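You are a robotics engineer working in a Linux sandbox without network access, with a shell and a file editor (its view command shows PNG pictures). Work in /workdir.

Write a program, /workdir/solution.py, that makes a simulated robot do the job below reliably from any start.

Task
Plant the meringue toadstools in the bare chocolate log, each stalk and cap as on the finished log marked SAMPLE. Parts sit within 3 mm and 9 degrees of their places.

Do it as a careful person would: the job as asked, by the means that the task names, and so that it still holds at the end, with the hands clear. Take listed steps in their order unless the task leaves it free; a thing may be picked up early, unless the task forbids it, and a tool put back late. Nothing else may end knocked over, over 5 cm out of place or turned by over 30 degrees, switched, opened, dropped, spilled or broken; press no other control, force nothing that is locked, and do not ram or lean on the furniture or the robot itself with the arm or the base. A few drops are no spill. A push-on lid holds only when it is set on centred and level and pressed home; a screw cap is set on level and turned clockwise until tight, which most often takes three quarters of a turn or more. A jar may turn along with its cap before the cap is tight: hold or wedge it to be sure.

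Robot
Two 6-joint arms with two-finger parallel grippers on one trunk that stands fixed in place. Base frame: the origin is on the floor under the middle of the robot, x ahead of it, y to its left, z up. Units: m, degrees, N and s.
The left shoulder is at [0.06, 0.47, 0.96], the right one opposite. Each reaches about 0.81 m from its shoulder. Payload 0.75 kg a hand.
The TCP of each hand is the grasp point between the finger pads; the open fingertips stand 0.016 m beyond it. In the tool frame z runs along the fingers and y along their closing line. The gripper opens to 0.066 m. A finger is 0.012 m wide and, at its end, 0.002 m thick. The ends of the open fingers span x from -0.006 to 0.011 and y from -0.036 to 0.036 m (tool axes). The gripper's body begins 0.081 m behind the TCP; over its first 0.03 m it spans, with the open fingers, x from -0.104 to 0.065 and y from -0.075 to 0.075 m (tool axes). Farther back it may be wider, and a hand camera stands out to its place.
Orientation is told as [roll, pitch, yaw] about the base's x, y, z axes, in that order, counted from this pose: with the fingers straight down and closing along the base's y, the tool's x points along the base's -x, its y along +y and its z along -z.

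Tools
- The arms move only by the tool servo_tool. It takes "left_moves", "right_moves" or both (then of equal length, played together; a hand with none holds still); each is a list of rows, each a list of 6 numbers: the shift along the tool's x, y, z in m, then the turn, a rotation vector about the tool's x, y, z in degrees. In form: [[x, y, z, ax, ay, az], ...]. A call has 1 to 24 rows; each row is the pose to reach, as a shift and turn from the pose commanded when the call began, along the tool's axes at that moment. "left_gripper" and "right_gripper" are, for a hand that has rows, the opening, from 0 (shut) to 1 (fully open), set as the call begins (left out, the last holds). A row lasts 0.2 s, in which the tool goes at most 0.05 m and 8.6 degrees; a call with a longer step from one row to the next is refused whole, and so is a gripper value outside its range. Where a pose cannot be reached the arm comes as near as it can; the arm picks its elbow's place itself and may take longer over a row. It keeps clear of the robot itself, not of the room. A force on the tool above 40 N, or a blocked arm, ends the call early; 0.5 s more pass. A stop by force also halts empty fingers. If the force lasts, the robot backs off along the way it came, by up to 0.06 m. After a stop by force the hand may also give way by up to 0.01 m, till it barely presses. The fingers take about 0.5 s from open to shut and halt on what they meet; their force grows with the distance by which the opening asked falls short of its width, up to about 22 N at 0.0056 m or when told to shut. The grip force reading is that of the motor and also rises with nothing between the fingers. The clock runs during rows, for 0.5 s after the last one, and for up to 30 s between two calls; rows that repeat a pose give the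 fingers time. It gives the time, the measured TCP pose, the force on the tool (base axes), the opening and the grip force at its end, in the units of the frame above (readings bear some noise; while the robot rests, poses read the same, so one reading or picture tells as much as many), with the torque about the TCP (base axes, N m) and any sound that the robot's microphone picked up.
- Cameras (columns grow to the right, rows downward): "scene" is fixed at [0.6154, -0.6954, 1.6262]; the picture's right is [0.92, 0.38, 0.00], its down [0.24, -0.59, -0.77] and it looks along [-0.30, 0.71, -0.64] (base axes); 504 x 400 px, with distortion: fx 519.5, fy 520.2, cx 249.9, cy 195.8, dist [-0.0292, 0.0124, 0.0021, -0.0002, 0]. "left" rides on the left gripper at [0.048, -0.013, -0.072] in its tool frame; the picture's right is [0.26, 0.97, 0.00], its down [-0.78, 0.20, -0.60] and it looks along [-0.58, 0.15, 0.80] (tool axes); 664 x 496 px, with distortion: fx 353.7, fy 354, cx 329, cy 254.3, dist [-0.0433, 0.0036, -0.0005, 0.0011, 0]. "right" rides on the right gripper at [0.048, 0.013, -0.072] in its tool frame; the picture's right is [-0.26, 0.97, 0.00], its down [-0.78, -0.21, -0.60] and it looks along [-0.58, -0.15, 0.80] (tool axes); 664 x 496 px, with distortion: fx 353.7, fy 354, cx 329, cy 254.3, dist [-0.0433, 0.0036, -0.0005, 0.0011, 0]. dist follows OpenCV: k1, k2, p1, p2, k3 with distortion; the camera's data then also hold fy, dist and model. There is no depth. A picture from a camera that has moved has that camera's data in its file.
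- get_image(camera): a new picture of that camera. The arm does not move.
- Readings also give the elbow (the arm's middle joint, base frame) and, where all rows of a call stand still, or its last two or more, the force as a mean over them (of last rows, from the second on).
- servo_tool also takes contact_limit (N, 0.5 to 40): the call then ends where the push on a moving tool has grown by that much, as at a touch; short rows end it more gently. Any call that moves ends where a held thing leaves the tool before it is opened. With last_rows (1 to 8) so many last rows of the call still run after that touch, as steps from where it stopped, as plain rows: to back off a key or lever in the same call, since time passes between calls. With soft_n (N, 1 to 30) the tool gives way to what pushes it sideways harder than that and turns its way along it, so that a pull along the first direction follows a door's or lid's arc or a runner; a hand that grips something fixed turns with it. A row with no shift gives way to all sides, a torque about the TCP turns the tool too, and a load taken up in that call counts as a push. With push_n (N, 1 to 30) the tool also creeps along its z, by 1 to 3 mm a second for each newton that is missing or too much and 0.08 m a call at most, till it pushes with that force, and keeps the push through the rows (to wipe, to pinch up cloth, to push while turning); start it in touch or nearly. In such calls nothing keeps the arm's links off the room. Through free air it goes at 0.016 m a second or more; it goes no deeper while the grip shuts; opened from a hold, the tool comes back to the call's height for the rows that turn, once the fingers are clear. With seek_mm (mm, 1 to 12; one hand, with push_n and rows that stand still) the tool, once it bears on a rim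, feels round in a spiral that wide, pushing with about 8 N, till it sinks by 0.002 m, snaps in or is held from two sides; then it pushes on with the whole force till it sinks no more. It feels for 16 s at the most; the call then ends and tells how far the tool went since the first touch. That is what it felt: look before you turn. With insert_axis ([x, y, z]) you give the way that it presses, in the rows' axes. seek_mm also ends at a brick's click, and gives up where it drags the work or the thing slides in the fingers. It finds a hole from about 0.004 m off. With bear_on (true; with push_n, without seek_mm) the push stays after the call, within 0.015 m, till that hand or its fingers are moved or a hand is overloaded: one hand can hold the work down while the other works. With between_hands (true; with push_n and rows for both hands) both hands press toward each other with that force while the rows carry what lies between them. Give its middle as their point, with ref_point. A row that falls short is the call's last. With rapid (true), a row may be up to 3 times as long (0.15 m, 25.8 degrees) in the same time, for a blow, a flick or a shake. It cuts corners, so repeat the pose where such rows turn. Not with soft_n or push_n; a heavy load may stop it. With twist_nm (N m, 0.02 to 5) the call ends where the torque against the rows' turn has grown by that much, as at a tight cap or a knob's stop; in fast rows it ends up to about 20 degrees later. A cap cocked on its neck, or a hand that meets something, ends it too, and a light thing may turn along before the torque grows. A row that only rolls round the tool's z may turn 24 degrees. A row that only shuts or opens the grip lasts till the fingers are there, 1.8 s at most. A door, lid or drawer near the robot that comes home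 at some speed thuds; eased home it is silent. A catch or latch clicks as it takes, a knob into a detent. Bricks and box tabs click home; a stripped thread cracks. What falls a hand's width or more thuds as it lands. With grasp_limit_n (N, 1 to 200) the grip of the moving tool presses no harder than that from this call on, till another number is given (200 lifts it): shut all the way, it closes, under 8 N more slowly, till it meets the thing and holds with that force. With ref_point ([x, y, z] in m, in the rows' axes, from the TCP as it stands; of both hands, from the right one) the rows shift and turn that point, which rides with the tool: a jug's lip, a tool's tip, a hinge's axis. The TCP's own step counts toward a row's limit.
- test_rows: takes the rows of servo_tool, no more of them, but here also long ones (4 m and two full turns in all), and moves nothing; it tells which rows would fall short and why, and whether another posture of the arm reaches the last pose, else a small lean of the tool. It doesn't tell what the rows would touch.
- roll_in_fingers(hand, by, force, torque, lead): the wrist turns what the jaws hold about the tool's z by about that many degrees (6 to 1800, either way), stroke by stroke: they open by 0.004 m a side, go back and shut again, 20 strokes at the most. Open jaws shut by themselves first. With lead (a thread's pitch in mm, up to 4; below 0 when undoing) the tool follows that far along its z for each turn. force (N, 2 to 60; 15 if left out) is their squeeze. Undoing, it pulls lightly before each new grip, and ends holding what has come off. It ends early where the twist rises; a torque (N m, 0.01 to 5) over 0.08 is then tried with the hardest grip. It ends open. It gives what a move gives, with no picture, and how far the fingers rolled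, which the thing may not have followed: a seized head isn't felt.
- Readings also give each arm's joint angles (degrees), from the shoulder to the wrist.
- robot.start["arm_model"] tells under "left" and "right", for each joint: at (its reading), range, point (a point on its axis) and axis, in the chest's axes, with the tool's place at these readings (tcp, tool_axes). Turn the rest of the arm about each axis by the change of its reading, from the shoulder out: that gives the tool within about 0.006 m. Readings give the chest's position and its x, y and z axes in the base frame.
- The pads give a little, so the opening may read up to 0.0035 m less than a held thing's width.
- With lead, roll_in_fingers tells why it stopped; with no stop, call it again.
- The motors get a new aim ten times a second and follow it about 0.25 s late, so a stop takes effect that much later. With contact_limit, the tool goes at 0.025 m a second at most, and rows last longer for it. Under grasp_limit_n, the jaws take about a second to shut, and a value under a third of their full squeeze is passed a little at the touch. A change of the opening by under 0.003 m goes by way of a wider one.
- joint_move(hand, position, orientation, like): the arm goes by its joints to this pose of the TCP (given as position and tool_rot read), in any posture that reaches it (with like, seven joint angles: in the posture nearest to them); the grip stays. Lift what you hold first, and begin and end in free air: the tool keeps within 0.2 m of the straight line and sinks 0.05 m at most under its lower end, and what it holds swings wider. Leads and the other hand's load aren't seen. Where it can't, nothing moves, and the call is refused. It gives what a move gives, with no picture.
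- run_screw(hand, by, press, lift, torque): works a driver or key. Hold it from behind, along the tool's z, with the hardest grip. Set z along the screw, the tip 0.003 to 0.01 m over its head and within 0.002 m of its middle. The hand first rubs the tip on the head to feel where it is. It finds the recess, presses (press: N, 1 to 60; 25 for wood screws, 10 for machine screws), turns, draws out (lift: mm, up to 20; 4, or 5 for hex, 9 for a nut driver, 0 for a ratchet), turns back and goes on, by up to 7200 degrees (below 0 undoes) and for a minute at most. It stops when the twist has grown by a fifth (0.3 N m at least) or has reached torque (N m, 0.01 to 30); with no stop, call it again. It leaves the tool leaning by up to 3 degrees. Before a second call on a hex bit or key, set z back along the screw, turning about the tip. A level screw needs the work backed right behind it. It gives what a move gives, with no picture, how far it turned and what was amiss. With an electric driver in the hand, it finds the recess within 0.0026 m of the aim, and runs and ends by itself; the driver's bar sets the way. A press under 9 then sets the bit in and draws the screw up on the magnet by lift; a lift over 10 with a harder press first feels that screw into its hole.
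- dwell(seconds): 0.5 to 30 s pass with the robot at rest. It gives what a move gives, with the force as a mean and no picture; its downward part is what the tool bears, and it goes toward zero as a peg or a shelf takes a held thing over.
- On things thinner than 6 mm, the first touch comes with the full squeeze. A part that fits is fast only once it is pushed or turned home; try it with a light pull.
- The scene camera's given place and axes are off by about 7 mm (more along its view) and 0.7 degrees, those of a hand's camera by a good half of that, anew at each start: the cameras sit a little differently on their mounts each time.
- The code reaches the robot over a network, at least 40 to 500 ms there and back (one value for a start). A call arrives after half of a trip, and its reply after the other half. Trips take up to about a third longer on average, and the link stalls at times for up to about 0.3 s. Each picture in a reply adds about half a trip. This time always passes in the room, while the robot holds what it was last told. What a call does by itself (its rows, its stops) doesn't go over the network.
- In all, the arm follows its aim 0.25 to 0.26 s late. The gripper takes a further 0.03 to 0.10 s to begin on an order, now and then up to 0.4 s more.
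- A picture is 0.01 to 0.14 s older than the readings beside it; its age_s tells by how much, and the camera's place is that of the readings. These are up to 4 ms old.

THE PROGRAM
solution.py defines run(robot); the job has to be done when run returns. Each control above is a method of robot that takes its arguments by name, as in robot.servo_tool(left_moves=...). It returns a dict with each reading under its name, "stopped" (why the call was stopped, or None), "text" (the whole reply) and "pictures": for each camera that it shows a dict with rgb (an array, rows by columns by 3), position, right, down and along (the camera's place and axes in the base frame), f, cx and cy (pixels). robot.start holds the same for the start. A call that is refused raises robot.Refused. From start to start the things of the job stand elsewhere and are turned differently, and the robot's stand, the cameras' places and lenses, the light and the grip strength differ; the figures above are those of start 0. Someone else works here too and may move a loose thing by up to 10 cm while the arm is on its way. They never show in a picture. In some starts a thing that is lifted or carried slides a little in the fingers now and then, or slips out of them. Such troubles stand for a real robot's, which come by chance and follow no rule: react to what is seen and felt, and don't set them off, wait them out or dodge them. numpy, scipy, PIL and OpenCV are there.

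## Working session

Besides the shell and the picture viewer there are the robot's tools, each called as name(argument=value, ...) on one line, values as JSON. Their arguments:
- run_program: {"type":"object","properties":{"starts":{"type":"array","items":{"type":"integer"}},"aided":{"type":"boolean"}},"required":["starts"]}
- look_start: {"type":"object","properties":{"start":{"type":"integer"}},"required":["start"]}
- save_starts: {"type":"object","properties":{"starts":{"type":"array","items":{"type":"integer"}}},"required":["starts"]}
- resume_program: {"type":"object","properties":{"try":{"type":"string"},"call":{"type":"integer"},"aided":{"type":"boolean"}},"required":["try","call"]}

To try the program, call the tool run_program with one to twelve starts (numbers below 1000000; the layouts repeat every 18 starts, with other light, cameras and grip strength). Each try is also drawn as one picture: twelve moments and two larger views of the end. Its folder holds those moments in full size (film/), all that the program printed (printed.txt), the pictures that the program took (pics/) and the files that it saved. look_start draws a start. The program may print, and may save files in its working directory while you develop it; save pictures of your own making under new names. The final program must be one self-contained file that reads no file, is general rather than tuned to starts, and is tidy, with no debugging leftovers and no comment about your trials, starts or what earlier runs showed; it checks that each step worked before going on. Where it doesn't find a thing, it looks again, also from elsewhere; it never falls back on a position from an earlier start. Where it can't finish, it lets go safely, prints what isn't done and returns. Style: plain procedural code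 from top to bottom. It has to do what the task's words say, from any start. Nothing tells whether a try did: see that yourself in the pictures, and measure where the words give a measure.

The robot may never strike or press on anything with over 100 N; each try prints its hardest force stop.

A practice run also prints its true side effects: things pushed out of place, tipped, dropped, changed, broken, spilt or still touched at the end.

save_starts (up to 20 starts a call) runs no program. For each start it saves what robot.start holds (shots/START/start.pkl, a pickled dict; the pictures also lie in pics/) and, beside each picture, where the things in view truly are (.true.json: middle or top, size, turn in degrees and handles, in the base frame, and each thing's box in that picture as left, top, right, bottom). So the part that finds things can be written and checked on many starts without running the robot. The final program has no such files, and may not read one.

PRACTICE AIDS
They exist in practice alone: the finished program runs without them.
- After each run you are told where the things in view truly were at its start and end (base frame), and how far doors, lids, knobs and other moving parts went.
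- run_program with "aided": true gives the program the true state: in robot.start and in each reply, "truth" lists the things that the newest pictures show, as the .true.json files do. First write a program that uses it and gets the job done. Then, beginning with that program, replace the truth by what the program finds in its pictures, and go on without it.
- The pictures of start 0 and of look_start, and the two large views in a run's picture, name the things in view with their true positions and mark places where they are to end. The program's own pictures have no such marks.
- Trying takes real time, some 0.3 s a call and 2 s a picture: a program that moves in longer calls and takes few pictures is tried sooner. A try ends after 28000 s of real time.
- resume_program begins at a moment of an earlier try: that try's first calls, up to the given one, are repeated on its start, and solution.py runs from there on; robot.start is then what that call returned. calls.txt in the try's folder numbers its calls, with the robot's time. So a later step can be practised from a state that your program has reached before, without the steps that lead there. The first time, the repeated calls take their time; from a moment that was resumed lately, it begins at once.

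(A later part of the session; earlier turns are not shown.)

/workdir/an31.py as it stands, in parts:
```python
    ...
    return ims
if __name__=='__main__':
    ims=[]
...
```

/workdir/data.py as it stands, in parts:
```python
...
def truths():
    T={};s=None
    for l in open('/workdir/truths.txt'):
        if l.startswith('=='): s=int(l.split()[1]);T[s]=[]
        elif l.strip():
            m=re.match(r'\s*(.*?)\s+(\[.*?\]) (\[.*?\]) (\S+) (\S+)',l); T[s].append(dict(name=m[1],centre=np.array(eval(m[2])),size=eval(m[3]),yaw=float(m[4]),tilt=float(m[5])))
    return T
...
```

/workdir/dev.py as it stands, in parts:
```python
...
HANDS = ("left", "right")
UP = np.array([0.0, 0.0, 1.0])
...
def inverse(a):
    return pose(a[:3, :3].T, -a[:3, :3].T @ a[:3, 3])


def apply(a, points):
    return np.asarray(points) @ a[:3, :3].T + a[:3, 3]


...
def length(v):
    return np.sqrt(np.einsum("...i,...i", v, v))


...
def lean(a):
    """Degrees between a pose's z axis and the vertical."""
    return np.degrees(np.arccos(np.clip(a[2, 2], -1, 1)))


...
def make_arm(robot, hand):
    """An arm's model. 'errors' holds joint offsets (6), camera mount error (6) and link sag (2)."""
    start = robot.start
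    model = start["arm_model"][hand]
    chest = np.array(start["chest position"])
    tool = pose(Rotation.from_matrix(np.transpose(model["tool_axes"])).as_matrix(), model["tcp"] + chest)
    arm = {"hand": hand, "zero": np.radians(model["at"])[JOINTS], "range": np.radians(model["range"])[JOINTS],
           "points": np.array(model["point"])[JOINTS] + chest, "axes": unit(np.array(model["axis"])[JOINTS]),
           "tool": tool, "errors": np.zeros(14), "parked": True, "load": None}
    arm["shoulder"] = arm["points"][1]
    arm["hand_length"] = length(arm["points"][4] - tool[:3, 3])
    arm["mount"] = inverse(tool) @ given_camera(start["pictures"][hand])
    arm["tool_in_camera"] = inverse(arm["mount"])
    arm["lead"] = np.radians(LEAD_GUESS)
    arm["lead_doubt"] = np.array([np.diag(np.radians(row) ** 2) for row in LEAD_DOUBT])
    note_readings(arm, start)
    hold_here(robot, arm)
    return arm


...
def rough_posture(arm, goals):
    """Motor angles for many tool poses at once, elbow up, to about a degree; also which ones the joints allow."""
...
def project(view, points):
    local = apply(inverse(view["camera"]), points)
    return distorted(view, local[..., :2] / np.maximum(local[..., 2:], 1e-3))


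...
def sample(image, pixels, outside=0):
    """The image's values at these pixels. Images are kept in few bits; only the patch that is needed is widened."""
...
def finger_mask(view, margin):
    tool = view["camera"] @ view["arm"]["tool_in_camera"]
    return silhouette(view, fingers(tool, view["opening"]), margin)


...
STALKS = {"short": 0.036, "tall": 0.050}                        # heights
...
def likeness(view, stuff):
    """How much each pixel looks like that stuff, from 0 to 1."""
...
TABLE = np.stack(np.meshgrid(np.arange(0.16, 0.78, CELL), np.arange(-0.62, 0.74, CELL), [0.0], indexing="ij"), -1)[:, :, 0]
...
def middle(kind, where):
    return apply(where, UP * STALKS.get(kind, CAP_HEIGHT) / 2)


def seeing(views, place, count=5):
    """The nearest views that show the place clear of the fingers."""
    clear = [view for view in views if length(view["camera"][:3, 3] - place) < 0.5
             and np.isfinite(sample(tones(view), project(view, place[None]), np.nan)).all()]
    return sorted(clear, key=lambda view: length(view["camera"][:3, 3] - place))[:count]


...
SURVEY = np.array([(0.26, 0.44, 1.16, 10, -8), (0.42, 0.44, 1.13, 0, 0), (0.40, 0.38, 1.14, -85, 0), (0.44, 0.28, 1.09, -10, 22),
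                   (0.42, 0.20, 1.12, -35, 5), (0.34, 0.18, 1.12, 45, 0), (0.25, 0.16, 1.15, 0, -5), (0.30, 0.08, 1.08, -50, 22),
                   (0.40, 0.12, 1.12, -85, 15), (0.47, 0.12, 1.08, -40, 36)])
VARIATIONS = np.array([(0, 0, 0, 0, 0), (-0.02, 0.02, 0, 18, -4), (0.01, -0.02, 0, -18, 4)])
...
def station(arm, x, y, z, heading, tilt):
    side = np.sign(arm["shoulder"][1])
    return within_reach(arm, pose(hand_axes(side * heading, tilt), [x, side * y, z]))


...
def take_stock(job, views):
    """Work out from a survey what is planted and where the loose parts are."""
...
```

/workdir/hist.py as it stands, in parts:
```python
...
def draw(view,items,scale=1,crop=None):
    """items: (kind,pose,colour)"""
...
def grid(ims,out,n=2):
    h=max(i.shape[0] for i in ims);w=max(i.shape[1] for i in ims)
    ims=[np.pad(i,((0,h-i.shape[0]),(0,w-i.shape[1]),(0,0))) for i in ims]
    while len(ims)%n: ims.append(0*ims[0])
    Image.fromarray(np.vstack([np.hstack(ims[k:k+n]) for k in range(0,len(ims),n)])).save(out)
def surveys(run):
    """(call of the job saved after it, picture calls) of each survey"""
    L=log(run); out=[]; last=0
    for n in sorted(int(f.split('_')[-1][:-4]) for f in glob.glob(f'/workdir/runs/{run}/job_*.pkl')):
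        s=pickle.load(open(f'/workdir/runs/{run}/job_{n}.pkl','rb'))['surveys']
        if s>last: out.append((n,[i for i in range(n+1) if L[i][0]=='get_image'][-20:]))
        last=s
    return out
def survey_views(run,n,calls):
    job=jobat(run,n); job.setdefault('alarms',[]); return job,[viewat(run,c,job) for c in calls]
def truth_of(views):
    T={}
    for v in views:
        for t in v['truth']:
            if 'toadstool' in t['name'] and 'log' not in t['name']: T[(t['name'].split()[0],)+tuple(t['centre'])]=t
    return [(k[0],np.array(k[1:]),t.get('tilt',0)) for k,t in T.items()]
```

```bash
cd /workdir; for s in 22 26 28 31 32 45; do echo "=== $s"; cat runs/023_start$s/printed.txt; grep -n -B6 -A6 "PRINT.*\(slid\|moved\)" runs/023_start$s/debug.txt | cut -c1-200; done | head -230
```

```text
=== 22
calibration: 91% of 6087 sightings fit, views off the model by 0.2 mm
sample: yellow on tall, red on short, brown on tall, yellow on short, red on tall
all five toadstools are planted as on the sample
[399 t=937] END real 1650s cpu 311s
=== 26
calibration: 96% of 5219 sightings fit, views off the model by 0.3 mm
sample: yellow on tall, red on short, brown on tall, yellow on short, red on tall
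short stalk: it slid in the fingers
all five toadstools are planted as on the sample
[399 t=966] END real 1505s cpu 192s
42-[97 t=253] PLAN short at [361.4  32.5 923.8] lean 0 -> hole 3 by left cost 1.6 ease 0 tilt 40 open 32 (0s)
43-[103 t=271]   fit[pick] short [ 1.  -1.3 -0.5] lean 0.0 score 1.40
44-[105 t=276]   fit[pick] short [-0.6  0.4  0.6] lean 0.1 score 1.42
45-[109 t=283]   settle True calls 3 [-0.1 -0.4  0.4 -0.   0.1  0.2]
46-[111 t=289]   pick None open 15.6
47-[113 t=294]   in_hand [ 2.8  0.   0.4  0.6  0.4 -0.5] score 1.17 open 14.1 (1.6s)
48:[113 t=294] PRINT short stalk: it slid in the fingers
49-[115 t=299]   in_hand [-0.2  0.1  2.2 -0.1 -0.5  0.1] score 1.22 open 14.1 (1.6s)
50-[115 t=299]   goal [ 0.3 -0.   0.4] (0.1s)
51-[117 t=304]   in_hand [ 0.3 -0.   0.7  0.2 -1.  -0.2] score 1.26 open 14.1 (0.1s)
52-[117 t=304]   goal [0.1 0.1 0.4] (0.1s)
53-[123 t=315]   settle True calls 5 [ 0.4 -0.5 -1.2 -0.4 -0.4  0.1]
54-[124 t=318]   lower None [-1.8  0.9 -1.2  1.1  1.5 -0.1] tilt 40
=== 28
calibration: 93% of 4939 sightings fit, views off the model by 0.3 mm
sample: yellow on tall, red on short, brown on tall, yellow on short, red on tall
brown cap: it slid in the fingers
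all five toadstools are planted as on the sample
[341 t=804] END real 1329s cpu 169s
149-[266 t=626] PLAN brown at [371.  152.1 911. ] lean 0 -> hole 2 by right cost 2.0 ease 0 tilt 45 open 53 (0s)
150-[272 t=646]   fit[pick] brown [-0.4 -1.3  0.7] lean 0.1 score 1.63
151-[274 t=651]   fit[pick] brown [-0.3 -0.3  0.4] lean 0.1 score 1.53
152-[277 t=657]   settle True calls 2 [ 0.1 -0.1  0.7  0.2 -0.1  0.4]
153-[279 t=662]   pick None open 37.1
154-[281 t=668]   in_hand [-1.6 -0.1  2.3 -1.1  4.   1.1] score 1.17 open 36.9 (1.4s)
155:[281 t=668] PRINT brown cap: it slid in the fingers
156-[283 t=673]   in_hand [ 0.1 -0.  -0.1 -0.2  0.9  0.2] score 1.09 open 36.9 (1.4s)
157-[283 t=673]   fit[locate_goal] tall [ 0.7  1.9 -0.6] lean 0.6 score 1.67
158-[283 t=673]   goal [ 0.5  1.8 -0.6] (0.2s)
159-[285 t=678]   in_hand [ 0.1 -0.  -0.  -0.1  0.9  0.1] score 1.13 open 36.9 (1.4s)
160-[285 t=678]   fit[locate_goal] tall [-0.1  1.  -0.2] lean 0.4 score 1.81
161-[285 t=678]   goal [-0.3  1.  -0.2] (0.5s)
=== 31
calibration: 89% of 5879 sightings fit, views off the model by 0.4 mm
sample: yellow on tall, red on short, brown on tall, yellow on short, red on tall
short stalk: it slid in the fingers
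yellow cap: things have been moved
all five toadstools are planted as on the sample
[407 t=988] END real 1616s cpu 251s
29-[71 t=181] PLAN short at [ 457.9 -227.6  920.8] lean 0 -> hole 1 by right cost 1.2 ease 0 tilt 35 open 32 (0s)
30-[76 t=197]   fit[pick] short [ 1.   0.6 -0.2] lean 0.0 score 1.53
31-[78 t=201]   fit[pick] short [-0.3 -0.5  0.7] lean 0.1 score 1.49
32-[80 t=205]   settle True calls 1 [-0.3  0.1  0.8  0.2 -0.3  0.1]
33-[82 t=210]   pick None open 15.8
34-[84 t=215]   in_hand [ 2.4 -0.   2.7 -0.2  0.5  0.2] score 1.31 open 14.2 (1.6s)
35:[84 t=215] PRINT short stalk: it slid in the fingers
36-[86 t=220]   in_hand [-0.1 -0.   0.1 -0.1  0.4  0. ] score 1.31 open 14.2 (0.1s)
37-[86 t=220]   goal [-0.9 -0.5  1.2] (0.1s)
38-[88 t=223]   in_hand [-0.1 -0.   0.2 -0.1  0.3  0. ] score 1.32 open 14.2 (0.1s)
39-[88 t=223]   goal [-0.8 -0.5  1.4] (0.2s)
40-[90 t=227]   settle True calls 1 [-0.3 -0.3  0.1  0.1 -0.   0. ]
41-[91 t=230]   lower None [-1.  -0.8 -1.7 -1.   1.  -0. ] tilt 35
--
130-[234 t=575]   fit[confirm] red [0.4 0.1 0.3] lean 0.5 score 1.72
131-[234 t=575]   confirm True
132-[234 t=575] PLAN yellow at [ 518.6 -214.8  911.6] lean 0 -> hole 0 by right cost 0.8 ease 0 tilt 30 open 49 (0s)
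133-[237 t=583]   fit[pick] yellow [0.5 0.1 0.5] lean 0.0 score 1.73
134-[239 t=587]   fit[pick] yellow [-0.5 -0.3  0.7] lean 0.1 score 0.91
135-[239 t=587]   pick things have been moved open 49.1
136:[239 t=587] PRINT yellow cap: things have been moved
137-[285 t=690] stock (22s)
138-[285 t=690]    part yellow [ 472.6 -285.4  912. ] lean 0 score 1.88 float 0.8
139-[285 t=690]    part brown [287.8  37.9 917.3] lean 0 score 1.67 float -1.5
140-[285 t=690]    part red [373.7 235.7 910.4] lean 0 score 1.84 float -0.9
141-[285 t=690]    planted [1, 2, 1, 2, 1] log [544.7  22.5 902. ] level 902.3
142-[285 t=690] PLAN red at [373.7 235.7 910.4] lean 0 -> hole 4 by left cost 0.9 ease 0 tilt 30 open 57 (0s)
=== 32
calibration: 90% of 6159 sightings fit, views off the model by 0.3 mm
sample: yellow on tall, red on short, brown on tall, yellow on short, red on tall
all five toadstools are planted as on the sample
[347 t=838] END real 1348s cpu 162s
=== 45
calibration: 97% of 4605 sightings fit, views off the model by 0.3 mm
sample: yellow on tall, red on short, brown on tall, yellow on short, red on tall
tall stalk: things have been moved
all five toadstools are planted as on the sample
[417 t=1049] END real 1763s cpu 317s
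40-[88 t=220]   fit[confirm] tall [ 0.2 -0.1 -0.1] lean 0.1 score 1.61
41-[88 t=220]   confirm True
42-[88 t=220] PLAN tall at [243.4 141.5 924.9] lean 0 -> hole 2 by left cost 0.1 ease 0 tilt 15 open 32 (0s)
43-[91 t=228]   fit[pick] tall [ 0.4  0.3 -0.2] lean 0.1 score 1.51
44-[91 t=228]   intruded True (2.4s)
45-[91 t=228]   pick things have been moved open 31.9
46:[91 t=228] PRINT tall stalk: things have been moved
47-[143 t=357] stock (75s)
48-[143 t=357]    part tall [314.2  20.9 931.1] lean 0 score 1.55 float -2.7
49-[143 t=357]    part short [292.5 110.4 924.2] lean 0 score 1.57 float -2.4
50-[143 t=357]    part yellow [381.7 172.2 914.8] lean 0 score 1.87 float -2.6
51-[143 t=357]    part yellow [350.6 -88.9 906.8] lean 0 score 1.87 float -0.7
52-[143 t=357]    part brown [309.8 182.2 915.4] lean 0 score 1.72 float -2.1
```

```bash
cd /workdir; sed -n 1,20p runs/023_start45/debug.txt | cut -c1-200; sed -n 47,80p runs/023_start45/debug.txt | cut -c1-200; ls runs/023_start45 | head -30; cat pv.py
```

```text
[46 t=100] PRINT calibration: 97% of 4605 sightings fit, views off the model by 0.3 mm
[46 t=100] PRINT sample: yellow on tall, red on short, brown on tall, yellow on short, red on tall
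[46 t=100] stock (74s)
[46 t=100]    part tall [366.6 424.1 924.3] lean 0 score 1.65 float 1.5
[46 t=100]    part tall [314.3  21.  932.1] lean 0 score 1.52 float -1.5
[46 t=100]    part tall [243.4 141.5 924.9] lean 0 score 1.42 float 2.2
[46 t=100]    part short [329.5  78.8 925.1] lean 0 score 1.46 float -1.4
[46 t=100]    part yellow [381.9 171.5 915.7] lean 0 score 1.87 float -1.5
[46 t=100]    part yellow [350.4 -89.2 907.8] lean 0 score 1.85 float 1.1
[46 t=100]    part brown [309.6 182.2 916.4] lean 0 score 1.59 float -0.8
[46 t=100]    part red [475.9   2.3 907.4] lean 0 score 1.81 float 0.7
[46 t=100]    part red [385.   -5.3 912. ] lean 14 score 1.87 float -0.9
[46 t=100]    planted [0, 0, 0, 0, 0] log [571.9 296.5 897.4] level 897.8
[46 t=100] PLAN short at [329.5  78.8 925.1] lean 0 -> hole 3 by left cost 0.1 ease 0 tilt 15 open 32 (0s)
[50 t=140]   fit[pick] short [ 0.2 -0.1 -0.2] lean 0.1 score 1.31
[52 t=143]   fit[pick] short [0.1 0.1 0.2] lean 0.2 score 1.32
[55 t=149]   settle True calls 2 [-0.4  0.3 -0.4  0.1  0.2 -0.3]
[57 t=154]   pick None open 15.4
[59 t=159]   in_hand [ 0.1  0.1  0.2  0.4  0.3 -0.1] score 1.28 open 15.4 (0.1s)
[59 t=159]   goal [0.8 0.  0.3] (0.1s)
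[143 t=357] stock (75s)
[143 t=357]    part tall [314.2  20.9 931.1] lean 0 score 1.55 float -2.7
[143 t=357]    part short [292.5 110.4 924.2] lean 0 score 1.57 float -2.4
[143 t=357]    part yellow [381.7 172.2 914.8] lean 0 score 1.87 float -2.6
[143 t=357]    part yellow [350.6 -88.9 906.8] lean 0 score 1.87 float -0.7
[143 t=357]    part brown [309.8 182.2 915.4] lean 0 score 1.72 float -2.1
[143 t=357]    part red [476.    2.7 906.9] lean 0 score 1.87 float -0.5
[143 t=357]    part red [385.   -5.3 911.9] lean 13 score 1.88 float -1.5
[143 t=357]    planted [0, 0, 0, 1, 1] log [571.6 296.5 898.2] level 898.5
[143 t=357] PLAN short at [292.5 110.4 924.2] lean 0 -> hole 1 by left cost 0.2 ease 0 tilt 25 open 32 (0s)
[146 t=394]   fit[pick] short [ 1.  -0.9 -0.1] lean 0.1 score 1.40
[148 t=398]   fit[pick] short [-0.1  0.2  0.5] lean 0.1 score 1.45
[151 t=404]   settle True calls 2 [-0.1 -0.3  0.1 -0.3 -0.  -0.3]
[153 t=409]   pick None open 15.5
[156 t=416]   in_hand [-0.2  0.2 -0.2  0.3  0.8 -0.1] score 1.29 open 15.5 (0.1s)
[156 t=416]   goal [ 1.   0.3 -0.4] (0.1s)
[158 t=419]   in_hand [-0.2  0.1 -0.2  0.3  0.8 -0.2] score 1.26 open 15.5 (0.1s)
[158 t=419]   goal [ 1.2  0.2 -0.3] (0.2s)
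[159 t=422]   settle True calls 0 [ 0.3 -0.2 -1.5  0.  -0.3  0. ]
[161 t=427]   lower None [-1.3  0.4 -1.7  0.3  1.7 -0.2] tilt 26
[162 t=427]   in_hand [-0.4  0.2 -0.2  0.2 -0.  -0.1] score 1.15 open 15.5 (0.1s)
[165 t=432]   fit[confirm] short [-0.7  0.3 -0.1] lean 0.4 score 1.61
[165 t=432]   confirm True
[165 t=432] PLAN tall at [314.2  20.9 931.1] lean 0 -> hole 0 by left cost 1.3 ease 0 tilt 35 open 32 (0s)
[169 t=442]   fit[pick] tall [ 1.4 -0.3  0.2] lean 0.0 score 1.49
[171 t=446]   fit[pick] tall [-0.2  0.2  0.3] lean 0.1 score 1.57
[174 t=452]   settle True calls 2 [ 0.1 -0.3 -0.  -0.1 -0.   0. ]
[176 t=457]   pick None open 15.4
[179 t=464]   in_hand [-1.2  0.  -0.5  0.3  0.2 -0.2] score 1.20 open 15.4 (0.1s)
[179 t=464]   goal [ 1.2  0.1 -0.2] (0.1s)
[181 t=468]   in_hand [-1.1 -0.  -0.4  0.3 -0.1 -0.2] score 1.22 open 15.4 (0.1s)
[181 t=468]   goal [ 1.3  0.1 -0.3] (0.2s)
[182 t=471]   settle True calls 0 [-0.2  0.3 -1.6 -0.  -0.1  0.3]
[183 t=474]   lower None [-0.6  1.  -0.3  0.4  1.4  0.1] tilt 35
calls.txt
debug.txt
events.pkl
film
film.png
job_142.pkl
job_164.pkl
job_186.pkl
job_207.pkl
job_228.pkl
job_248.pkl
job_271.pkl
job_315.pkl
job_336.pkl
job_358.pkl
job_414.pkl
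job_45.pkl
job_67.pkl
job_87.pkl
log.pkl
pics
printed.txt
solution.py
"""pv.py run out.png call call ... : crops of the pictures taken at (or just before) these calls"""
import sys,rec,numpy as np,cv2
from PIL import Image
run,out=sys.argv[1:3]; L=rec.load(run); ims=[]; crop='-c' in sys.argv
for c in [a for a in sys.argv[3:] if a!='-c']:
    i=min(int(c),len(L)-1)
    while not (L[i][0]=='get_image'): i-=1
    p=list(L[i][2]['pictures'].values())[0]; im=np.array(Image.open(p['file']).convert('RGB'))
    if crop: im=cv2.resize(im[130:440,170:500],None,fx=1.5,fy=1.5,interpolation=cv2.INTER_CUBIC)
    im=np.ascontiguousarray(im); cv2.putText(im,'%d %s'%(i,L[i][1]['camera']),(5,18),0,0.6,(255,255,0),2); ims.append(im)
n=3 if crop else 2
while len(ims)%n: ims.append(0*ims[0])
Image.fromarray(np.vstack([np.hstack(ims[k:k+n]) for k in range(0,len(ims),n)])).save(out)
```

```bash
cd /workdir; grep -n "PLAN\|stock\|part \|planted\|PRINT" runs/023_start45/debug.txt | cut -c1-200; grep -n -A18 "^9\b\|start 9\b" truths.txt | head -40; python pv.py runs/023_start45 v/a.png 91 50
```

```text
1:[46 t=100] PRINT calibration: 97% of 4605 sightings fit, views off the model by 0.3 mm
2:[46 t=100] PRINT sample: yellow on tall, red on short, brown on tall, yellow on short, red on tall
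3:[46 t=100] stock (74s)
4:[46 t=100]    part tall [366.6 424.1 924.3] lean 0 score 1.65 float 1.5
5:[46 t=100]    part tall [314.3  21.  932.1] lean 0 score 1.52 float -1.5
6:[46 t=100]    part tall [243.4 141.5 924.9] lean 0 score 1.42 float 2.2
7:[46 t=100]    part short [329.5  78.8 925.1] lean 0 score 1.46 float -1.4
8:[46 t=100]    part yellow [381.9 171.5 915.7] lean 0 score 1.87 float -1.5
9:[46 t=100]    part yellow [350.4 -89.2 907.8] lean 0 score 1.85 float 1.1
10:[46 t=100]    part brown [309.6 182.2 916.4] lean 0 score 1.59 float -0.8
11:[46 t=100]    part red [475.9   2.3 907.4] lean 0 score 1.81 float 0.7
12:[46 t=100]    part red [385.   -5.3 912. ] lean 14 score 1.87 float -0.9
13:[46 t=100]    planted [0, 0, 0, 0, 0] log [571.9 296.5 897.4] level 897.8
14:[46 t=100] PLAN short at [329.5  78.8 925.1] lean 0 -> hole 3 by left cost 0.1 ease 0 tilt 15 open 32 (0s)
28:[68 t=178] PLAN tall at [366.6 424.1 924.3] lean 0 -> hole 4 by left cost 0.1 ease 0 tilt 15 open 32 (1s)
42:[88 t=220] PLAN tall at [243.4 141.5 924.9] lean 0 -> hole 2 by left cost 0.1 ease 0 tilt 15 open 32 (0s)
46:[91 t=228] PRINT tall stalk: things have been moved
47:[143 t=357] stock (75s)
48:[143 t=357]    part tall [314.2  20.9 931.1] lean 0 score 1.55 float -2.7
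49:[143 t=357]    part short [292.5 110.4 924.2] lean 0 score 1.57 float -2.4
50:[143 t=357]    part yellow [381.7 172.2 914.8] lean 0 score 1.87 float -2.6
51:[143 t=357]    part yellow [350.6 -88.9 906.8] lean 0 score 1.87 float -0.7
52:[143 t=357]    part brown [309.8 182.2 915.4] lean 0 score 1.72 float -2.1
53:[143 t=357]    part red [476.    2.7 906.9] lean 0 score 1.87 float -0.5
54:[143 t=357]    part red [385.   -5.3 911.9] lean 13 score 1.88 float -1.5
55:[143 t=357]    planted [0, 0, 0, 1, 1] log [571.6 296.5 898.2] level 898.5
56:[143 t=357] PLAN short at [292.5 110.4 924.2] lean 0 -> hole 1 by left cost 0.2 ease 0 tilt 25 open 32 (0s)
70:[165 t=432] PLAN tall at [314.2  20.9 931.1] lean 0 -> hole 0 by left cost 1.3 ease 0 tilt 35 open 32 (0s)
84:[187 t=481] PLAN yellow at [381.7 172.2 914.8] lean 0 -> hole 3 by left cost 0.2 ease 0 tilt 15 open 49 (1s)
100:[208 t=526] PLAN red at [476.    2.7 906.9] lean 0 -> hole 1 by left cost 0.3 ease 0 tilt 30 open 57 (0s)
116:[229 t=570] PLAN red at [385.   -5.3 911.9] lean 13 -> hole 4 by left cost 0.3 ease 0 tilt 20 open 57 (0s)
132:[249 t=617] PLAN yellow at [350.6 -88.9 906.8] lean 0 -> hole 0 by left cost 0.6 ease 0 tilt 35 open 49 (0s)
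149:[316 t=770] stock (47s)
150:[316 t=770]    part tall [243.3 141.3 925.2] lean 0 score 1.30 float 2.9
151:[316 t=770]    part brown [309.4 181.9 916.5] lean 0 score 1.71 float -0.8
152:[316 t=770]    planted [2, 2, 0, 2, 2] log [572.  296.5 897.6] level 897.3
153:[316 t=770] PLAN tall at [243.3 141.3 925.2] lean 0 -> hole 2 by left cost 1.0 ease 0 tilt 25 open 32 (0s)
167:[337 t=845] PLAN brown at [309.4 181.9 916.5] lean 0 -> hole 2 by left cost 0.2 ease 0 tilt 15 open 53 (0s)
184:[415 t=1030] stock (12s)
185:[415 t=1030]    planted [2, 2, 2, 2, 2] log [571.8 296.6 897.7] level 898.0
187:[417 t=1049] PRINT all five toadstools are planted as on the sample
```

View /workdir/v/a.png

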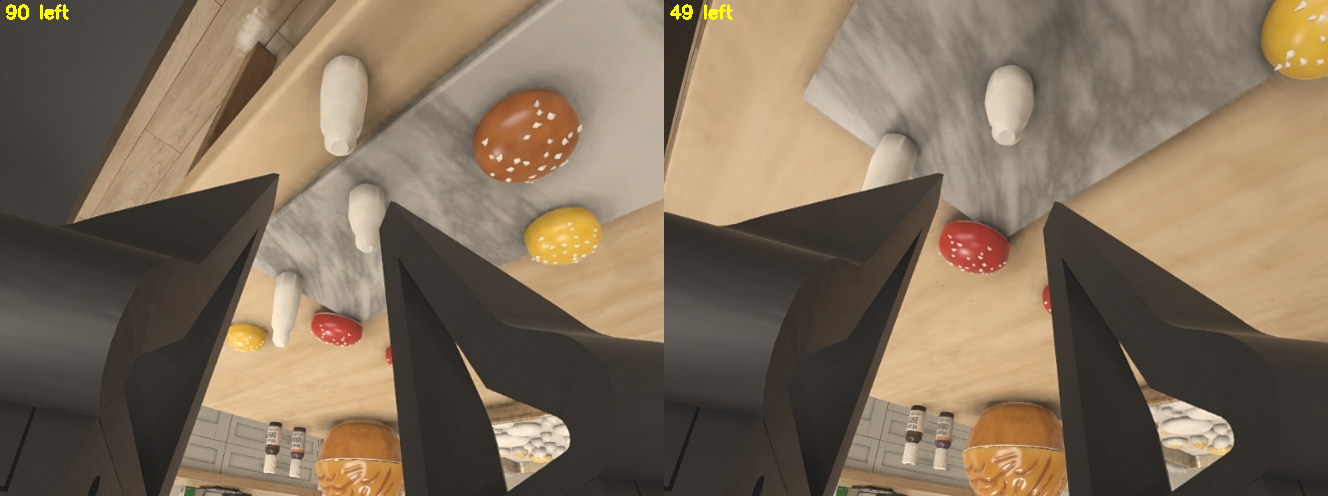

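```bash
cd /workdir; cat an50.py hist.py rec.py
```

```text
from hist import *
import sys
run=sys.argv[1]; n,calls=surveys(run)[0]; job,views=survey_views(run,n,calls); take_stock(job,views)
print(run,[(p['kind'],'%.2f'%p['score']) for p in job['parts']])
im=np.uint8(np.stack([job['clutter']*255,job['level ground']*120,0*job['clutter']],-1))
for p in job['parts']: im[table_cells(p['pose'][:3,3])]=255
Image.fromarray(im).resize((im.shape[1]*2,im.shape[0]*2),0).save('v/c_%s.png'%run)
"""dev: rebuild jobs and views of an earlier run"""
import rec,glob,pickle,cv2,numpy as np,dev
from dev import *
from PIL import Image
np.set_printoptions(precision=1,suppress=True,linewidth=200)
_L={}
def log(run):
    if run not in _L: _L[run]=rec.load('/workdir/runs/'+run)
    return _L[run]
def jobat(run,call):
    ns=sorted(int(f.split('_')[-1][:-4]) for f in glob.glob(f'/workdir/runs/{run}/job_*.pkl'))
    n=max([x for x in ns if x<=call] or ns[:1]); return pickle.load(open(f'/workdir/runs/{run}/job_{n}.pkl','rb'))
class One:
    def __init__(s,r): s.r=r
    def get_image(s,**k): return s.r
def viewat(run,call,job=None):
    L=log(run); job=job or jobat(run,call)
    while L[call][0]!='get_image': call-=1
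    hand=L[call][1]['camera']; arm=job['arms'][hand]; j=call
    while L[j][0] not in('servo_tool','start','dwell') or 'refused' in L[j][2]: j-=1
    note_readings(arm,L[j][2]); v=(__import__('dev018') if int(run[:3])<=18 else dev).take_view(One(rec.withrgb(L[call][2])),arm); v['truth']=L[call][2].get('truth',[]); v['call']=call
    return dev.mark_marble(job,v)
def draw(view,items,scale=1,crop=None):
    """items: (kind,pose,colour)"""
    im=cv2.resize(view['rgb'],None,fx=scale,fy=scale,interpolation=cv2.INTER_CUBIC).copy()
    for kind,where,col in items:
        pts=outline(view,solids(kind,where),70)[0]
        for u,v in (project(view,pts)+.5)*scale-.5:
            if abs(u)<5000 and abs(v)<5000: cv2.circle(im,(int(round(u)),int(round(v))),1,col,-1)
    if crop: im=im[int(crop[1]*scale):int(crop[3]*scale),int(crop[0]*scale):int(crop[2]*scale)].copy()
    cv2.putText(im,str(view.get('call','')),(5,18),0,0.6,(255,255,0),2); return im
def grid(ims,out,n=2):
    h=max(i.shape[0] for i in ims);w=max(i.shape[1] for i in ims)
    ims=[np.pad(i,((0,h-i.shape[0]),(0,w-i.shape[1]),(0,0))) for i in ims]
    while len(ims)%n: ims.append(0*ims[0])
    Image.fromarray(np.vstack([np.hstack(ims[k:k+n]) for k in range(0,len(ims),n)])).save(out)
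def surveys(run):
    """(call of the job saved after it, picture calls) of each survey"""
    L=log(run); out=[]; last=0
    for n in sorted(int(f.split('_')[-1][:-4]) for f in glob.glob(f'/workdir/runs/{run}/job_*.pkl')):
        s=pickle.load(open(f'/workdir/runs/{run}/job_{n}.pkl','rb'))['surveys']
        if s>last: out.append((n,[i for i in range(n+1) if L[i][0]=='get_image'][-20:]))
        last=s
    return out
def survey_views(run,n,calls):
    job=jobat(run,n); job.setdefault('alarms',[]); return job,[viewat(run,c,job) for c in calls]
def truth_of(views):
    T={}
    for v in views:
        for t in v['truth']:
            if 'toadstool' in t['name'] and 'log' not in t['name']: T[(t['name'].split()[0],)+tuple(t['centre'])]=t
    return [(k[0],np.array(k[1:]),t.get('tilt',0)) for k,t in T.items()]
"""dev only: records calls; replays them."""
import pickle,copy,glob,numpy as np
from PIL import Image
class Rec:
    def __init__(s,robot):
        s.r=robot;s.start=robot.start;s.Refused=robot.Refused;s.log=[('start',{},s.strip(robot.start))];s.last=robot.start
    def strip(s,r):
        r=dict(r);r['pictures']={k:{a:b for a,b in v.items() if a!='rgb'} for k,v in r.get('pictures',{}).items()};return r
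    def __getattr__(s,n):
        def f(**kw):
            try: r=getattr(s.r,n)(**kw)
            except s.r.Refused as e:
                s.log.append((n,kw,{'refused':str(e)}));raise
            s.log.append((n,kw,s.strip(r)));s.last=r;return r
        return f
    def save(s): pickle.dump(s.log,open('log.pkl','wb'))
def load(run):
    L=pickle.load(open(run+'/log.pkl','rb'))
    files={c:sorted(glob.glob(f'{run}/pics/*_{c}.png'),key=lambda f:int(f.split('/')[-1].split('_')[0])) for c in('left','right','scene')}
    for n,kw,r in L[::-1]:
        for c,p in r.get('pictures',{}).items():
            if files[c]: p['file']=files[c].pop()
    return L
def withrgb(r):
    r=dict(r);r['pictures']={c:dict(p,rgb=np.array(Image.open(p['file']).convert('RGB'))) for c,p in r.get('pictures',{}).items() if 'file' in p};return r
class End(BaseException):pass
class Replay:
    class Refused(Exception):pass
    def __init__(s,run):
        s.L=load(run);s.i=1;s.start=withrgb(s.L[0][2]);s.last=s.start
    def __getattr__(s,n):
        def f(**kw):
            if s.i>=len(s.L): raise End('end of log')
            m,k,r=s.L[s.i]
            if m!=n or (n=='get_image' and k!=kw): raise End(f'diverged at call {s.i}: {n} vs {m}')
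            s.i+=1
            if 'refused' in r: raise s.Refused(r['refused'])
            s.last=withrgb(r);return s.last
        return f
```

```bash
cd /workdir; cat > an60.py <<'E'
from hist import *
import sys
run=sys.argv[1]; k=int(sys.argv[2]); n,calls=surveys(run)[k]; job,views=survey_views(run,n,calls)
pa=dev.part_at
def part_at(job,near,kind,spot,ways):
    r=pa(job,near,kind,spot,ways)
    if kind in STALKS and r['score']>0.9: print(kind,spot*1000,'->',middle(kind,r['pose'])*1000,'lean %.0f score %.2f float %.1f'%(lean(r['pose']),r['score'],r['float']*1000),[v['call'] for v in near],len(ways))
    return r
dev.part_at=part_at
take_stock(job,views)
print(run,[(p['kind'],'%.2f'%p['score']) for p in job['parts']])
print(truth_of(views))
ims=[]
for P in eval(sys.argv[3]):
    P=np.array(P)/1000
    for v in seeing(views,P,4):
        u=project(v,P[None])[0]; c=np.clip(u,[60,60],[604,436]); 
        crop=(c[0]-60,c[1]-60,c[0]+60,c[1]+60)
        ims.append(draw(v,[(p['kind'],p['pose'],(0,255,0)) for p in job['parts']],2.5,crop))
        lk=np.nan_to_num(likeness(v,'short').astype(float),nan=0.3)
        ims.append(draw(dict(v,rgb=np.uint8(np.dstack([lk*255]*3))),[],2.5,crop))
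grid(ims,'v/a.png',4)
E
python an60.py 023_start45 0 "[(292.5,110.4,924),(243.4,141.5,925)]"
```

```text
short [ 588.  -364.   897.8] -> [ 601.2 -365.9  902.3] lean 110 score 1.24 float -5.4 [32, 28, 30, 34] 25
tall [ 588.  -364.   897.8] -> [ 601.  -375.6  905. ] lean 103 score 0.91 float -2.6 [32, 28, 30, 34] 25
short [364.  424.  897.8] -> [367.7 423.9 920.2] lean 0 score 1.43 float 4.4 [5, 15] 25
tall [364.  424.  897.8] -> [366.8 423.6 924.6] lean 0 score 1.65 float 1.8 [5, 15] 25
short [316.   20.  908.2] -> [314.   20.3 926.7] lean 0 score 1.21 float 0.1 [19, 40, 21, 17] 25
tall [316.   20.  908.2] -> [314.2  21.3 932.2] lean 0 score 1.51 float -1.4 [19, 40, 21, 17] 25
tall [628.  460.  897.8] -> [635.2 478.6 903. ] lean 95 score 0.93 float -3.1 [7, 11, 9, 13] 25
short [240.  144.  897.8] -> [243.9 141.6 920.6] lean 0 score 1.20 float 4.9 [17, 40] 25
tall [240.  144.  897.8] -> [243.2 141.6 925.5] lean 0 score 1.41 float 2.8 [17, 40] 25
short [332.   84.  908.2] -> [329.6  79.  924.8] lean 0 score 1.48 float -1.7 [19, 21, 42, 9] 25
tall [332.   84.  908.2] -> [330.7  79.8 931.9] lean 0 score 1.18 float -1.6 [19, 21, 42, 9] 25
short [448.  500.  901.1] -> [453.8 516.2 903.3] lean 96 score 0.94 float -2.8 [7, 5, 15] 25
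tall [448.  500.  901.1] -> [450.3 520.8 907.7] lean 90 score 0.94 float -1.5 [7, 5, 15] 25
short [ 588.  -364.   897.8] -> [ 586.1 -364.6  910.7] lean 44 score 1.40 float -5.3 [32, 28, 30, 34] 73
tall [ 588.  -364.   897.8] -> [ 581.2 -365.1  918.7] lean 38 score 1.29 float -3.4 [32, 28, 30, 34] 73
short [ 632.  -352.   897.8] -> [ 634.1 -355.6  910.4] lean 47 score 1.05 float -5.2 [32, 28, 30, 34] 73
tall [ 632.  -352.   897.8] -> [ 629.  -353.7  919. ] lean 41 score 1.11 float -2.6 [32, 28, 30, 34] 73
tall [628.  460.  897.8] -> [635.2 478.6 903. ] lean 95 score 0.93 float -3.1 [7, 11, 9, 13] 73
short [496.  532.  933.1] -> [494.4 531.5 949.1] lean 45 score 0.99 float -2.1 [7, 5] 73
tall [496.  532.  933.1] -> [490.9 531.6 950.9] lean 135 score 0.92 float -2.0 [7, 5] 73
short [240.  144.  897.8] -> [243.9 141.6 920.6] lean 0 score 1.20 float 4.9 [17, 40] 73
tall [240.  144.  897.8] -> [243.2 141.6 925.5] lean 0 score 1.41 float 2.8 [17, 40] 73
short [332.   84.  908.2] -> [329.6  79.  924.8] lean 0 score 1.48 float -1.7 [19, 21, 42, 9] 73
tall [332.   84.  908.2] -> [330.7  79.8 931.9] lean 0 score 1.18 float -1.6 [19, 21, 42, 9] 73
short [448.  500.  901.1] -> [453.8 516.2 903.3] lean 96 score 0.94 float -2.8 [7, 5, 15] 73
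tall [448.  500.  901.1] -> [450.3 520.8 907.7] lean 90 score 0.94 float -1.5 [7, 5, 15] 73
023_start45 [('tall', '1.65'), ('tall', '1.51'), ('tall', '1.41'), ('short', '1.48'), ('yellow', '1.87'), ('yellow', '1.84'), ('brown', '1.59'), ('red', '1.83'), ('red', '1.88')]
[('tall', array([0.3, 0. , 0.9]), 0), ('red', array([ 0.4, -0. ,  0.9]), 14), ('short', array([0.3, 0.1, 0.9]), 0), ('yellow', array([0.4, 0.2, 0.9]), 0), ('tall', array([0.2, 0.1, 0.9]), 0), ('brown', array([0.3, 0.2, 0.9]), 0), ('short', array([0.3, 0.1, 0.9]), 0), ('red', array([0.5, 0. , 0.9]), 0), ('tall', array([0.4, 0.4, 0.9]), 0), ('yellow', array([ 0.4, -0.1,  0.9]), 0)]
```

View /workdir/v/a.png

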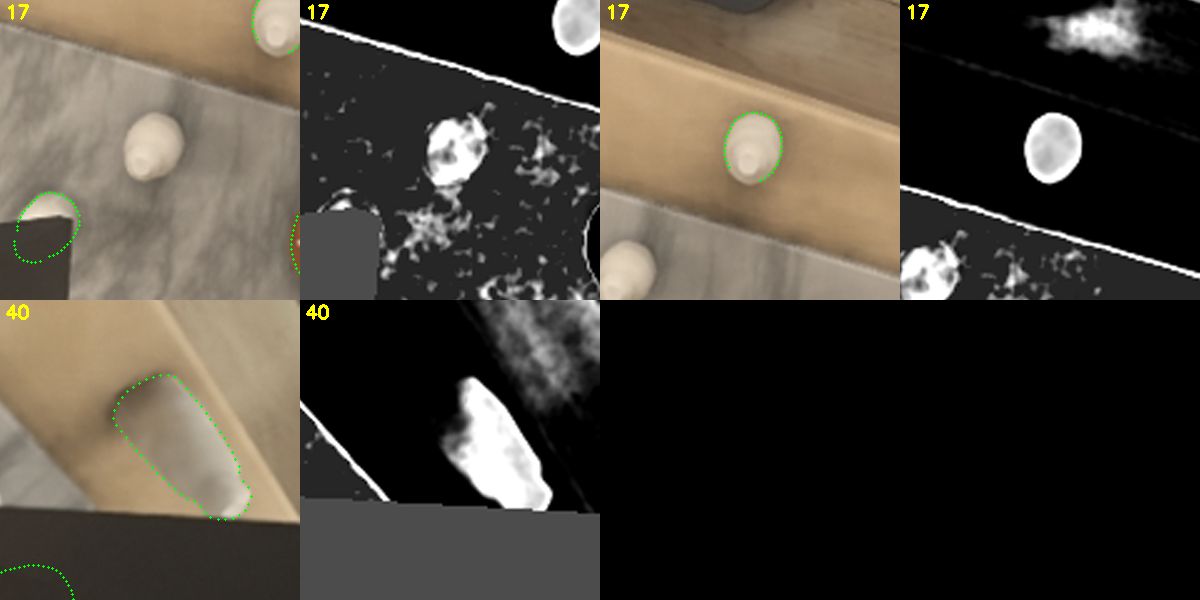

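```bash
cd /workdir; cat > an61.py <<'E'
from hist import *
import sys
run='023_start45'; n,calls=surveys(run)[0]; job,views=survey_views(run,n,calls)
proto={v['arm']['hand']:v for v in views}
masks={h:finger_mask(v,6) for h,v in proto.items()}
G=TABLE[::2,::2]+0.915*UP
def cover(place,hand):
    arm=job['arms'][hand]; v=proto[hand]
    tool=station(arm,*place); cam=tool@inverse(arm['tool_in_camera']); w=dict(v,camera=cam)
    ok=(apply(inverse(cam),G)[...,2]>0.02)&(length(G-cam[:3,3])<0.45)
    for dz in(-0.012,0.025):
        px=project(w,G+dz*UP); ok&=sample(1-masks[hand],px,0)>0.5
    return ok
if __name__=='__main__':
    ims=[]
    for var in VARIATIONS:
        c=sum(cover(p,h).astype(int) for p in SURVEY+var for h in HANDS)
        col=np.array([(0,0,0),(255,0,0),(255,160,0),(255,255,0),(0,200,0),(0,120,255)],np.uint8)[np.minimum(c,5)]
        im=cv2.resize(col[::-1,::-1],None,fx=4,fy=4,interpolation=0).copy()
        for x in(0.2,0.3,0.4,0.5,0.6):
            r=im.shape[0]-int((x-0.16)/0.008*4); cv2.line(im,(0,r),(im.shape[1],r),(255,255,255),1); cv2.putText(im,str(x),(2,r-2),0,0.4,(255,255,255),1)
        for y in(-0.4,-0.2,0,0.2,0.4):
            r=im.shape[1]-int((y+0.62)/0.008*4); cv2.line(im,(r,0),(r,im.shape[0]),(255,255,255),1); cv2.putText(im,str(y),(r,12),0,0.4,(255,255,255),1)
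        ims.append(im)
    grid(ims,'v/a.png',2)
E
python an61.py; python - <<'E'
import re
t=open('/workdir/truths.txt').read()
print(t[:1500])
E
```

```text
== 0 [0.3163, 0.2735, 1.1226] [0.3007, -0.47, 1.1585] [0.0001, -0.0001, 0.96] [ 0.6154 -0.6954  1.6262]
   marble meringue board            [0.331, 0.074, 0.904] [0.36, 0.125, 0.008] -86.0 0 True 
   brown food colour bottle         [0.596, -0.463, 0.932] [0.025, 0.025, 0.064] -90.0 0 False 
   red toadstool cap                [0.372, 0.222, 0.917] [0.044, 0.043, 0.019] -54.0 0 True 
   yellow toadstool cap             [0.343, -0.181, 0.909] [0.036, 0.035, 0.019] 54.0 0 True 
   brown toadstool cap              [0.617, 0.106, 0.909] [0.04, 0.039, 0.019] -134.0 0 True 
   red toadstool cap                [0.285, 0.078, 0.917] [0.044, 0.043, 0.019] -123.0 0 True 
   yellow toadstool cap             [0.293, 0.219, 0.917] [0.036, 0.035, 0.019] 70.0 0 True 
   brown food colour cap            [0.596, -0.463, 0.965] [0.019, 0.019, 0.026] -90.0 0 False 
   squirrel lid                     [0.688, -0.344, 1.018] [0.167, 0.142, 0.12] -90.0 0 True 
   bare chocolate log               [0.49, 0.11, 0.918] [0.28, 0.11, 0.036] -90.0 0 True 
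   finished toadstool log           [0.5, 0.44, 0.941] [0.28, 0.11, 0.083] -90.0 0 True 
   tall toadstool stalk             [0.442, -0.139, 0.925] [0.018, 0.018, 0.05] 86.0 0 True 
   short toadstool stalk            [0.397, 0.3, 0.918] [0.018, 0.018, 0.036] -73.0 0 True 
   tall toadstool stalk             [0.314, 0.023, 0.933] [0.018, 0.018, 0.05] -62.0 0 True 
   short toadstool stalk            [0.458, -0.084, 0.918] [0.018, 0.018, 0.036] 35.0 0 Tr
```

View /workdir/v/a.png

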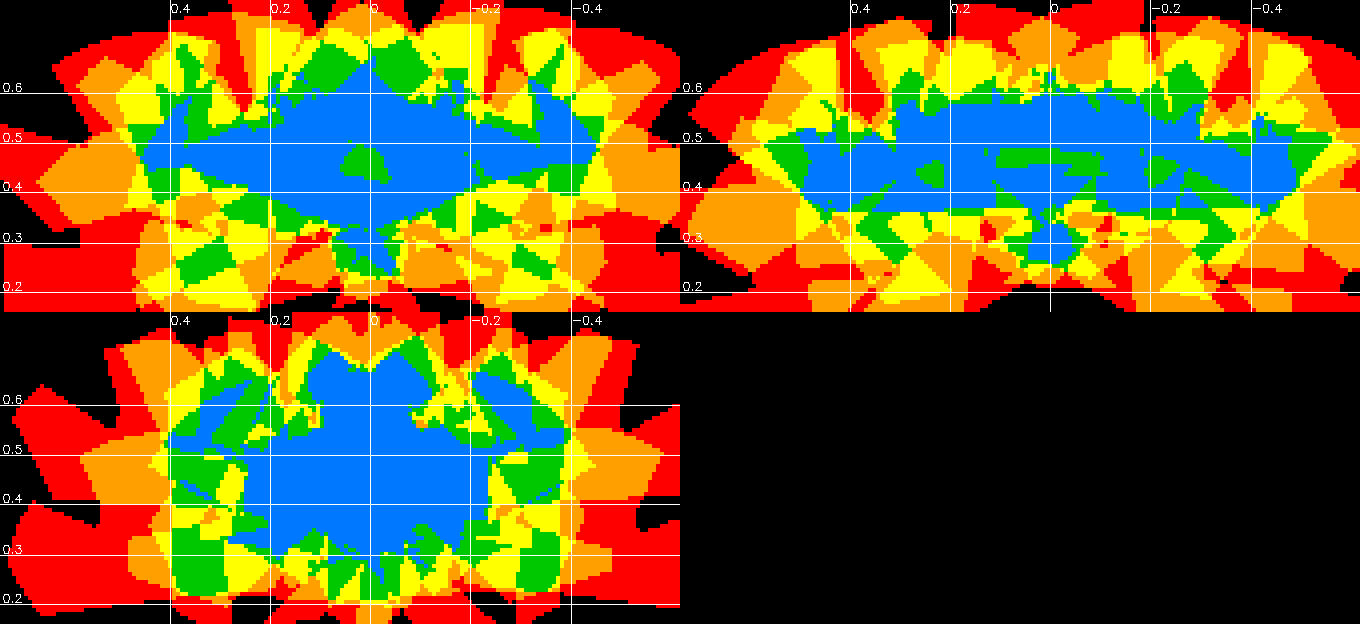

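```bash
cd /workdir; cat > an62.py <<'E'
from an61 import *
import re
P=np.array([[float(x) for x in m.split(',')] for m in re.findall(r'toadstool (?:cap|stalk)\s+\[([^\]]*)\]',open('truths.txt').read())])
print(len(P),P.min(0)*1000,P.max(0)*1000)
P=np.vstack([P,P*[1,-1,1]])
d=length(G[:,:,None,:2]-P[:,:2]).min(2)
W=(np.where(d<0.03,1,np.where(d<0.1,0.4,0)))*(G[...,0]>0.21)*(np.abs(G[...,1])<0.62)
pen=np.array([12,6,1.5,0.4,0.1,0])
base=[sum(cover(p,h).astype(int) for p in SURVEY+var for h in HANDS) for var in VARIATIONS]
def cost(cs): return sum(w*(pen[np.minimum(c,5)]*W).sum() for w,c in zip((2,1,1),cs))
print(cost(base))
rng=np.random.default_rng(0); C=[]
arm=job['arms']['left']
while len(C)<900:
    p=np.array([rng.uniform(.2,.5),rng.uniform(.08,.56),rng.uniform(1.09,1.17),rng.uniform(-90,60),rng.uniform(-12,25)]); p=np.r_[np.round(p[:3],2),np.round(p[3:]/5)*5]
    ok=True
    for var in VARIATIONS:
        q,u=rough_posture(arm,station(arm,*(p+var))[None]); ok&=u[0] and abs(q[0,3])<1.3 and abs(q[0,5])<2 and q[0,4]<2.0
    if ok: C.append((p,[sum(cover(p+var,h).astype(np.int8) for h in HANDS) for var in VARIATIONS]))
cur=base; chosen=[]
for k in range(3):
    R=sorted(((cost([a+b for a,b in zip(cur,c)]),i) for i,(p,c) in enumerate(C)))
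    for r,i in R[:5]: print(k,round(r),C[i][0].tolist())
    cur=[a+b for a,b in zip(cur,C[R[0][1]][1])]
E
python an62.py
```

```text
180 [ 243. -398.  908.] [630. 425. 933.]
12207.68
0 6606 [0.29, 0.31, 1.17, -25.0, 0.0]
0 6663 [0.3, 0.3, 1.14, -15.0, -5.0]
0 6729 [0.28, 0.25, 1.15, -10.0, -5.0]
0 6862 [0.27, 0.32, 1.13, -20.0, 0.0]
0 6892 [0.22, 0.28, 1.16, -5.0, 0.0]
1 4331 [0.33, 0.34, 1.1, -30.0, -10.0]
1 4384 [0.34, 0.34, 1.11, -20.0, -10.0]
1 4476 [0.38, 0.22, 1.13, 35.0, -10.0]
1 4486 [0.36, 0.14, 1.1, 50.0, -10.0]
1 4583 [0.37, 0.14, 1.09, 35.0, -5.0]
2 3023 [0.22, 0.28, 1.16, -5.0, 0.0]
2 3043 [0.28, 0.23, 1.14, 10.0, -10.0]
2 3050 [0.24, 0.25, 1.1, -85.0, -10.0]
2 3073 [0.47, 0.17, 1.11, -35.0, 25.0]
2 3074 [0.21, 0.4, 1.09, -80.0, -10.0]
```

```bash
cd /workdir; cat >> an62.py <<'E'
best=[]
top=[i for _,i in sorted((cost([a+b for a,b in zip(base,c)]),i) for i,(p,c) in enumerate(C))[:60]]
for i in top:
    b1=[a+b for a,b in zip(base,C[i][1])]
    for j in range(0,len(C)):
        best.append((cost([a+b for a,b in zip(b1,C[j][1])]),i,j))
for r,i,j in sorted(best)[:10]: print(round(r),C[i][0].tolist(),C[j][0].tolist())
E
python an62.py | tail -10
```

```text
4034 [0.33, 0.34, 1.1, -30.0, -10.0] [0.22, 0.28, 1.16, -5.0, 0.0]
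4034 [0.22, 0.28, 1.16, -5.0, 0.0] [0.33, 0.34, 1.1, -30.0, -10.0]
4074 [0.34, 0.34, 1.11, -20.0, -10.0] [0.22, 0.28, 1.16, -5.0, 0.0]
4074 [0.22, 0.28, 1.16, -5.0, 0.0] [0.34, 0.34, 1.11, -20.0, -10.0]
4100 [0.33, 0.34, 1.1, -30.0, -10.0] [0.21, 0.4, 1.09, -80.0, -10.0]
4100 [0.21, 0.4, 1.09, -80.0, -10.0] [0.33, 0.34, 1.1, -30.0, -10.0]
4163 [0.34, 0.34, 1.11, -20.0, -10.0] [0.21, 0.4, 1.09, -80.0, -10.0]
4163 [0.21, 0.4, 1.09, -80.0, -10.0] [0.34, 0.34, 1.11, -20.0, -10.0]
4212 [0.33, 0.34, 1.1, -30.0, -10.0] [0.28, 0.25, 1.15, -10.0, -5.0]
4212 [0.28, 0.25, 1.15, -10.0, -5.0] [0.33, 0.34, 1.1, -30.0, -10.0]
```

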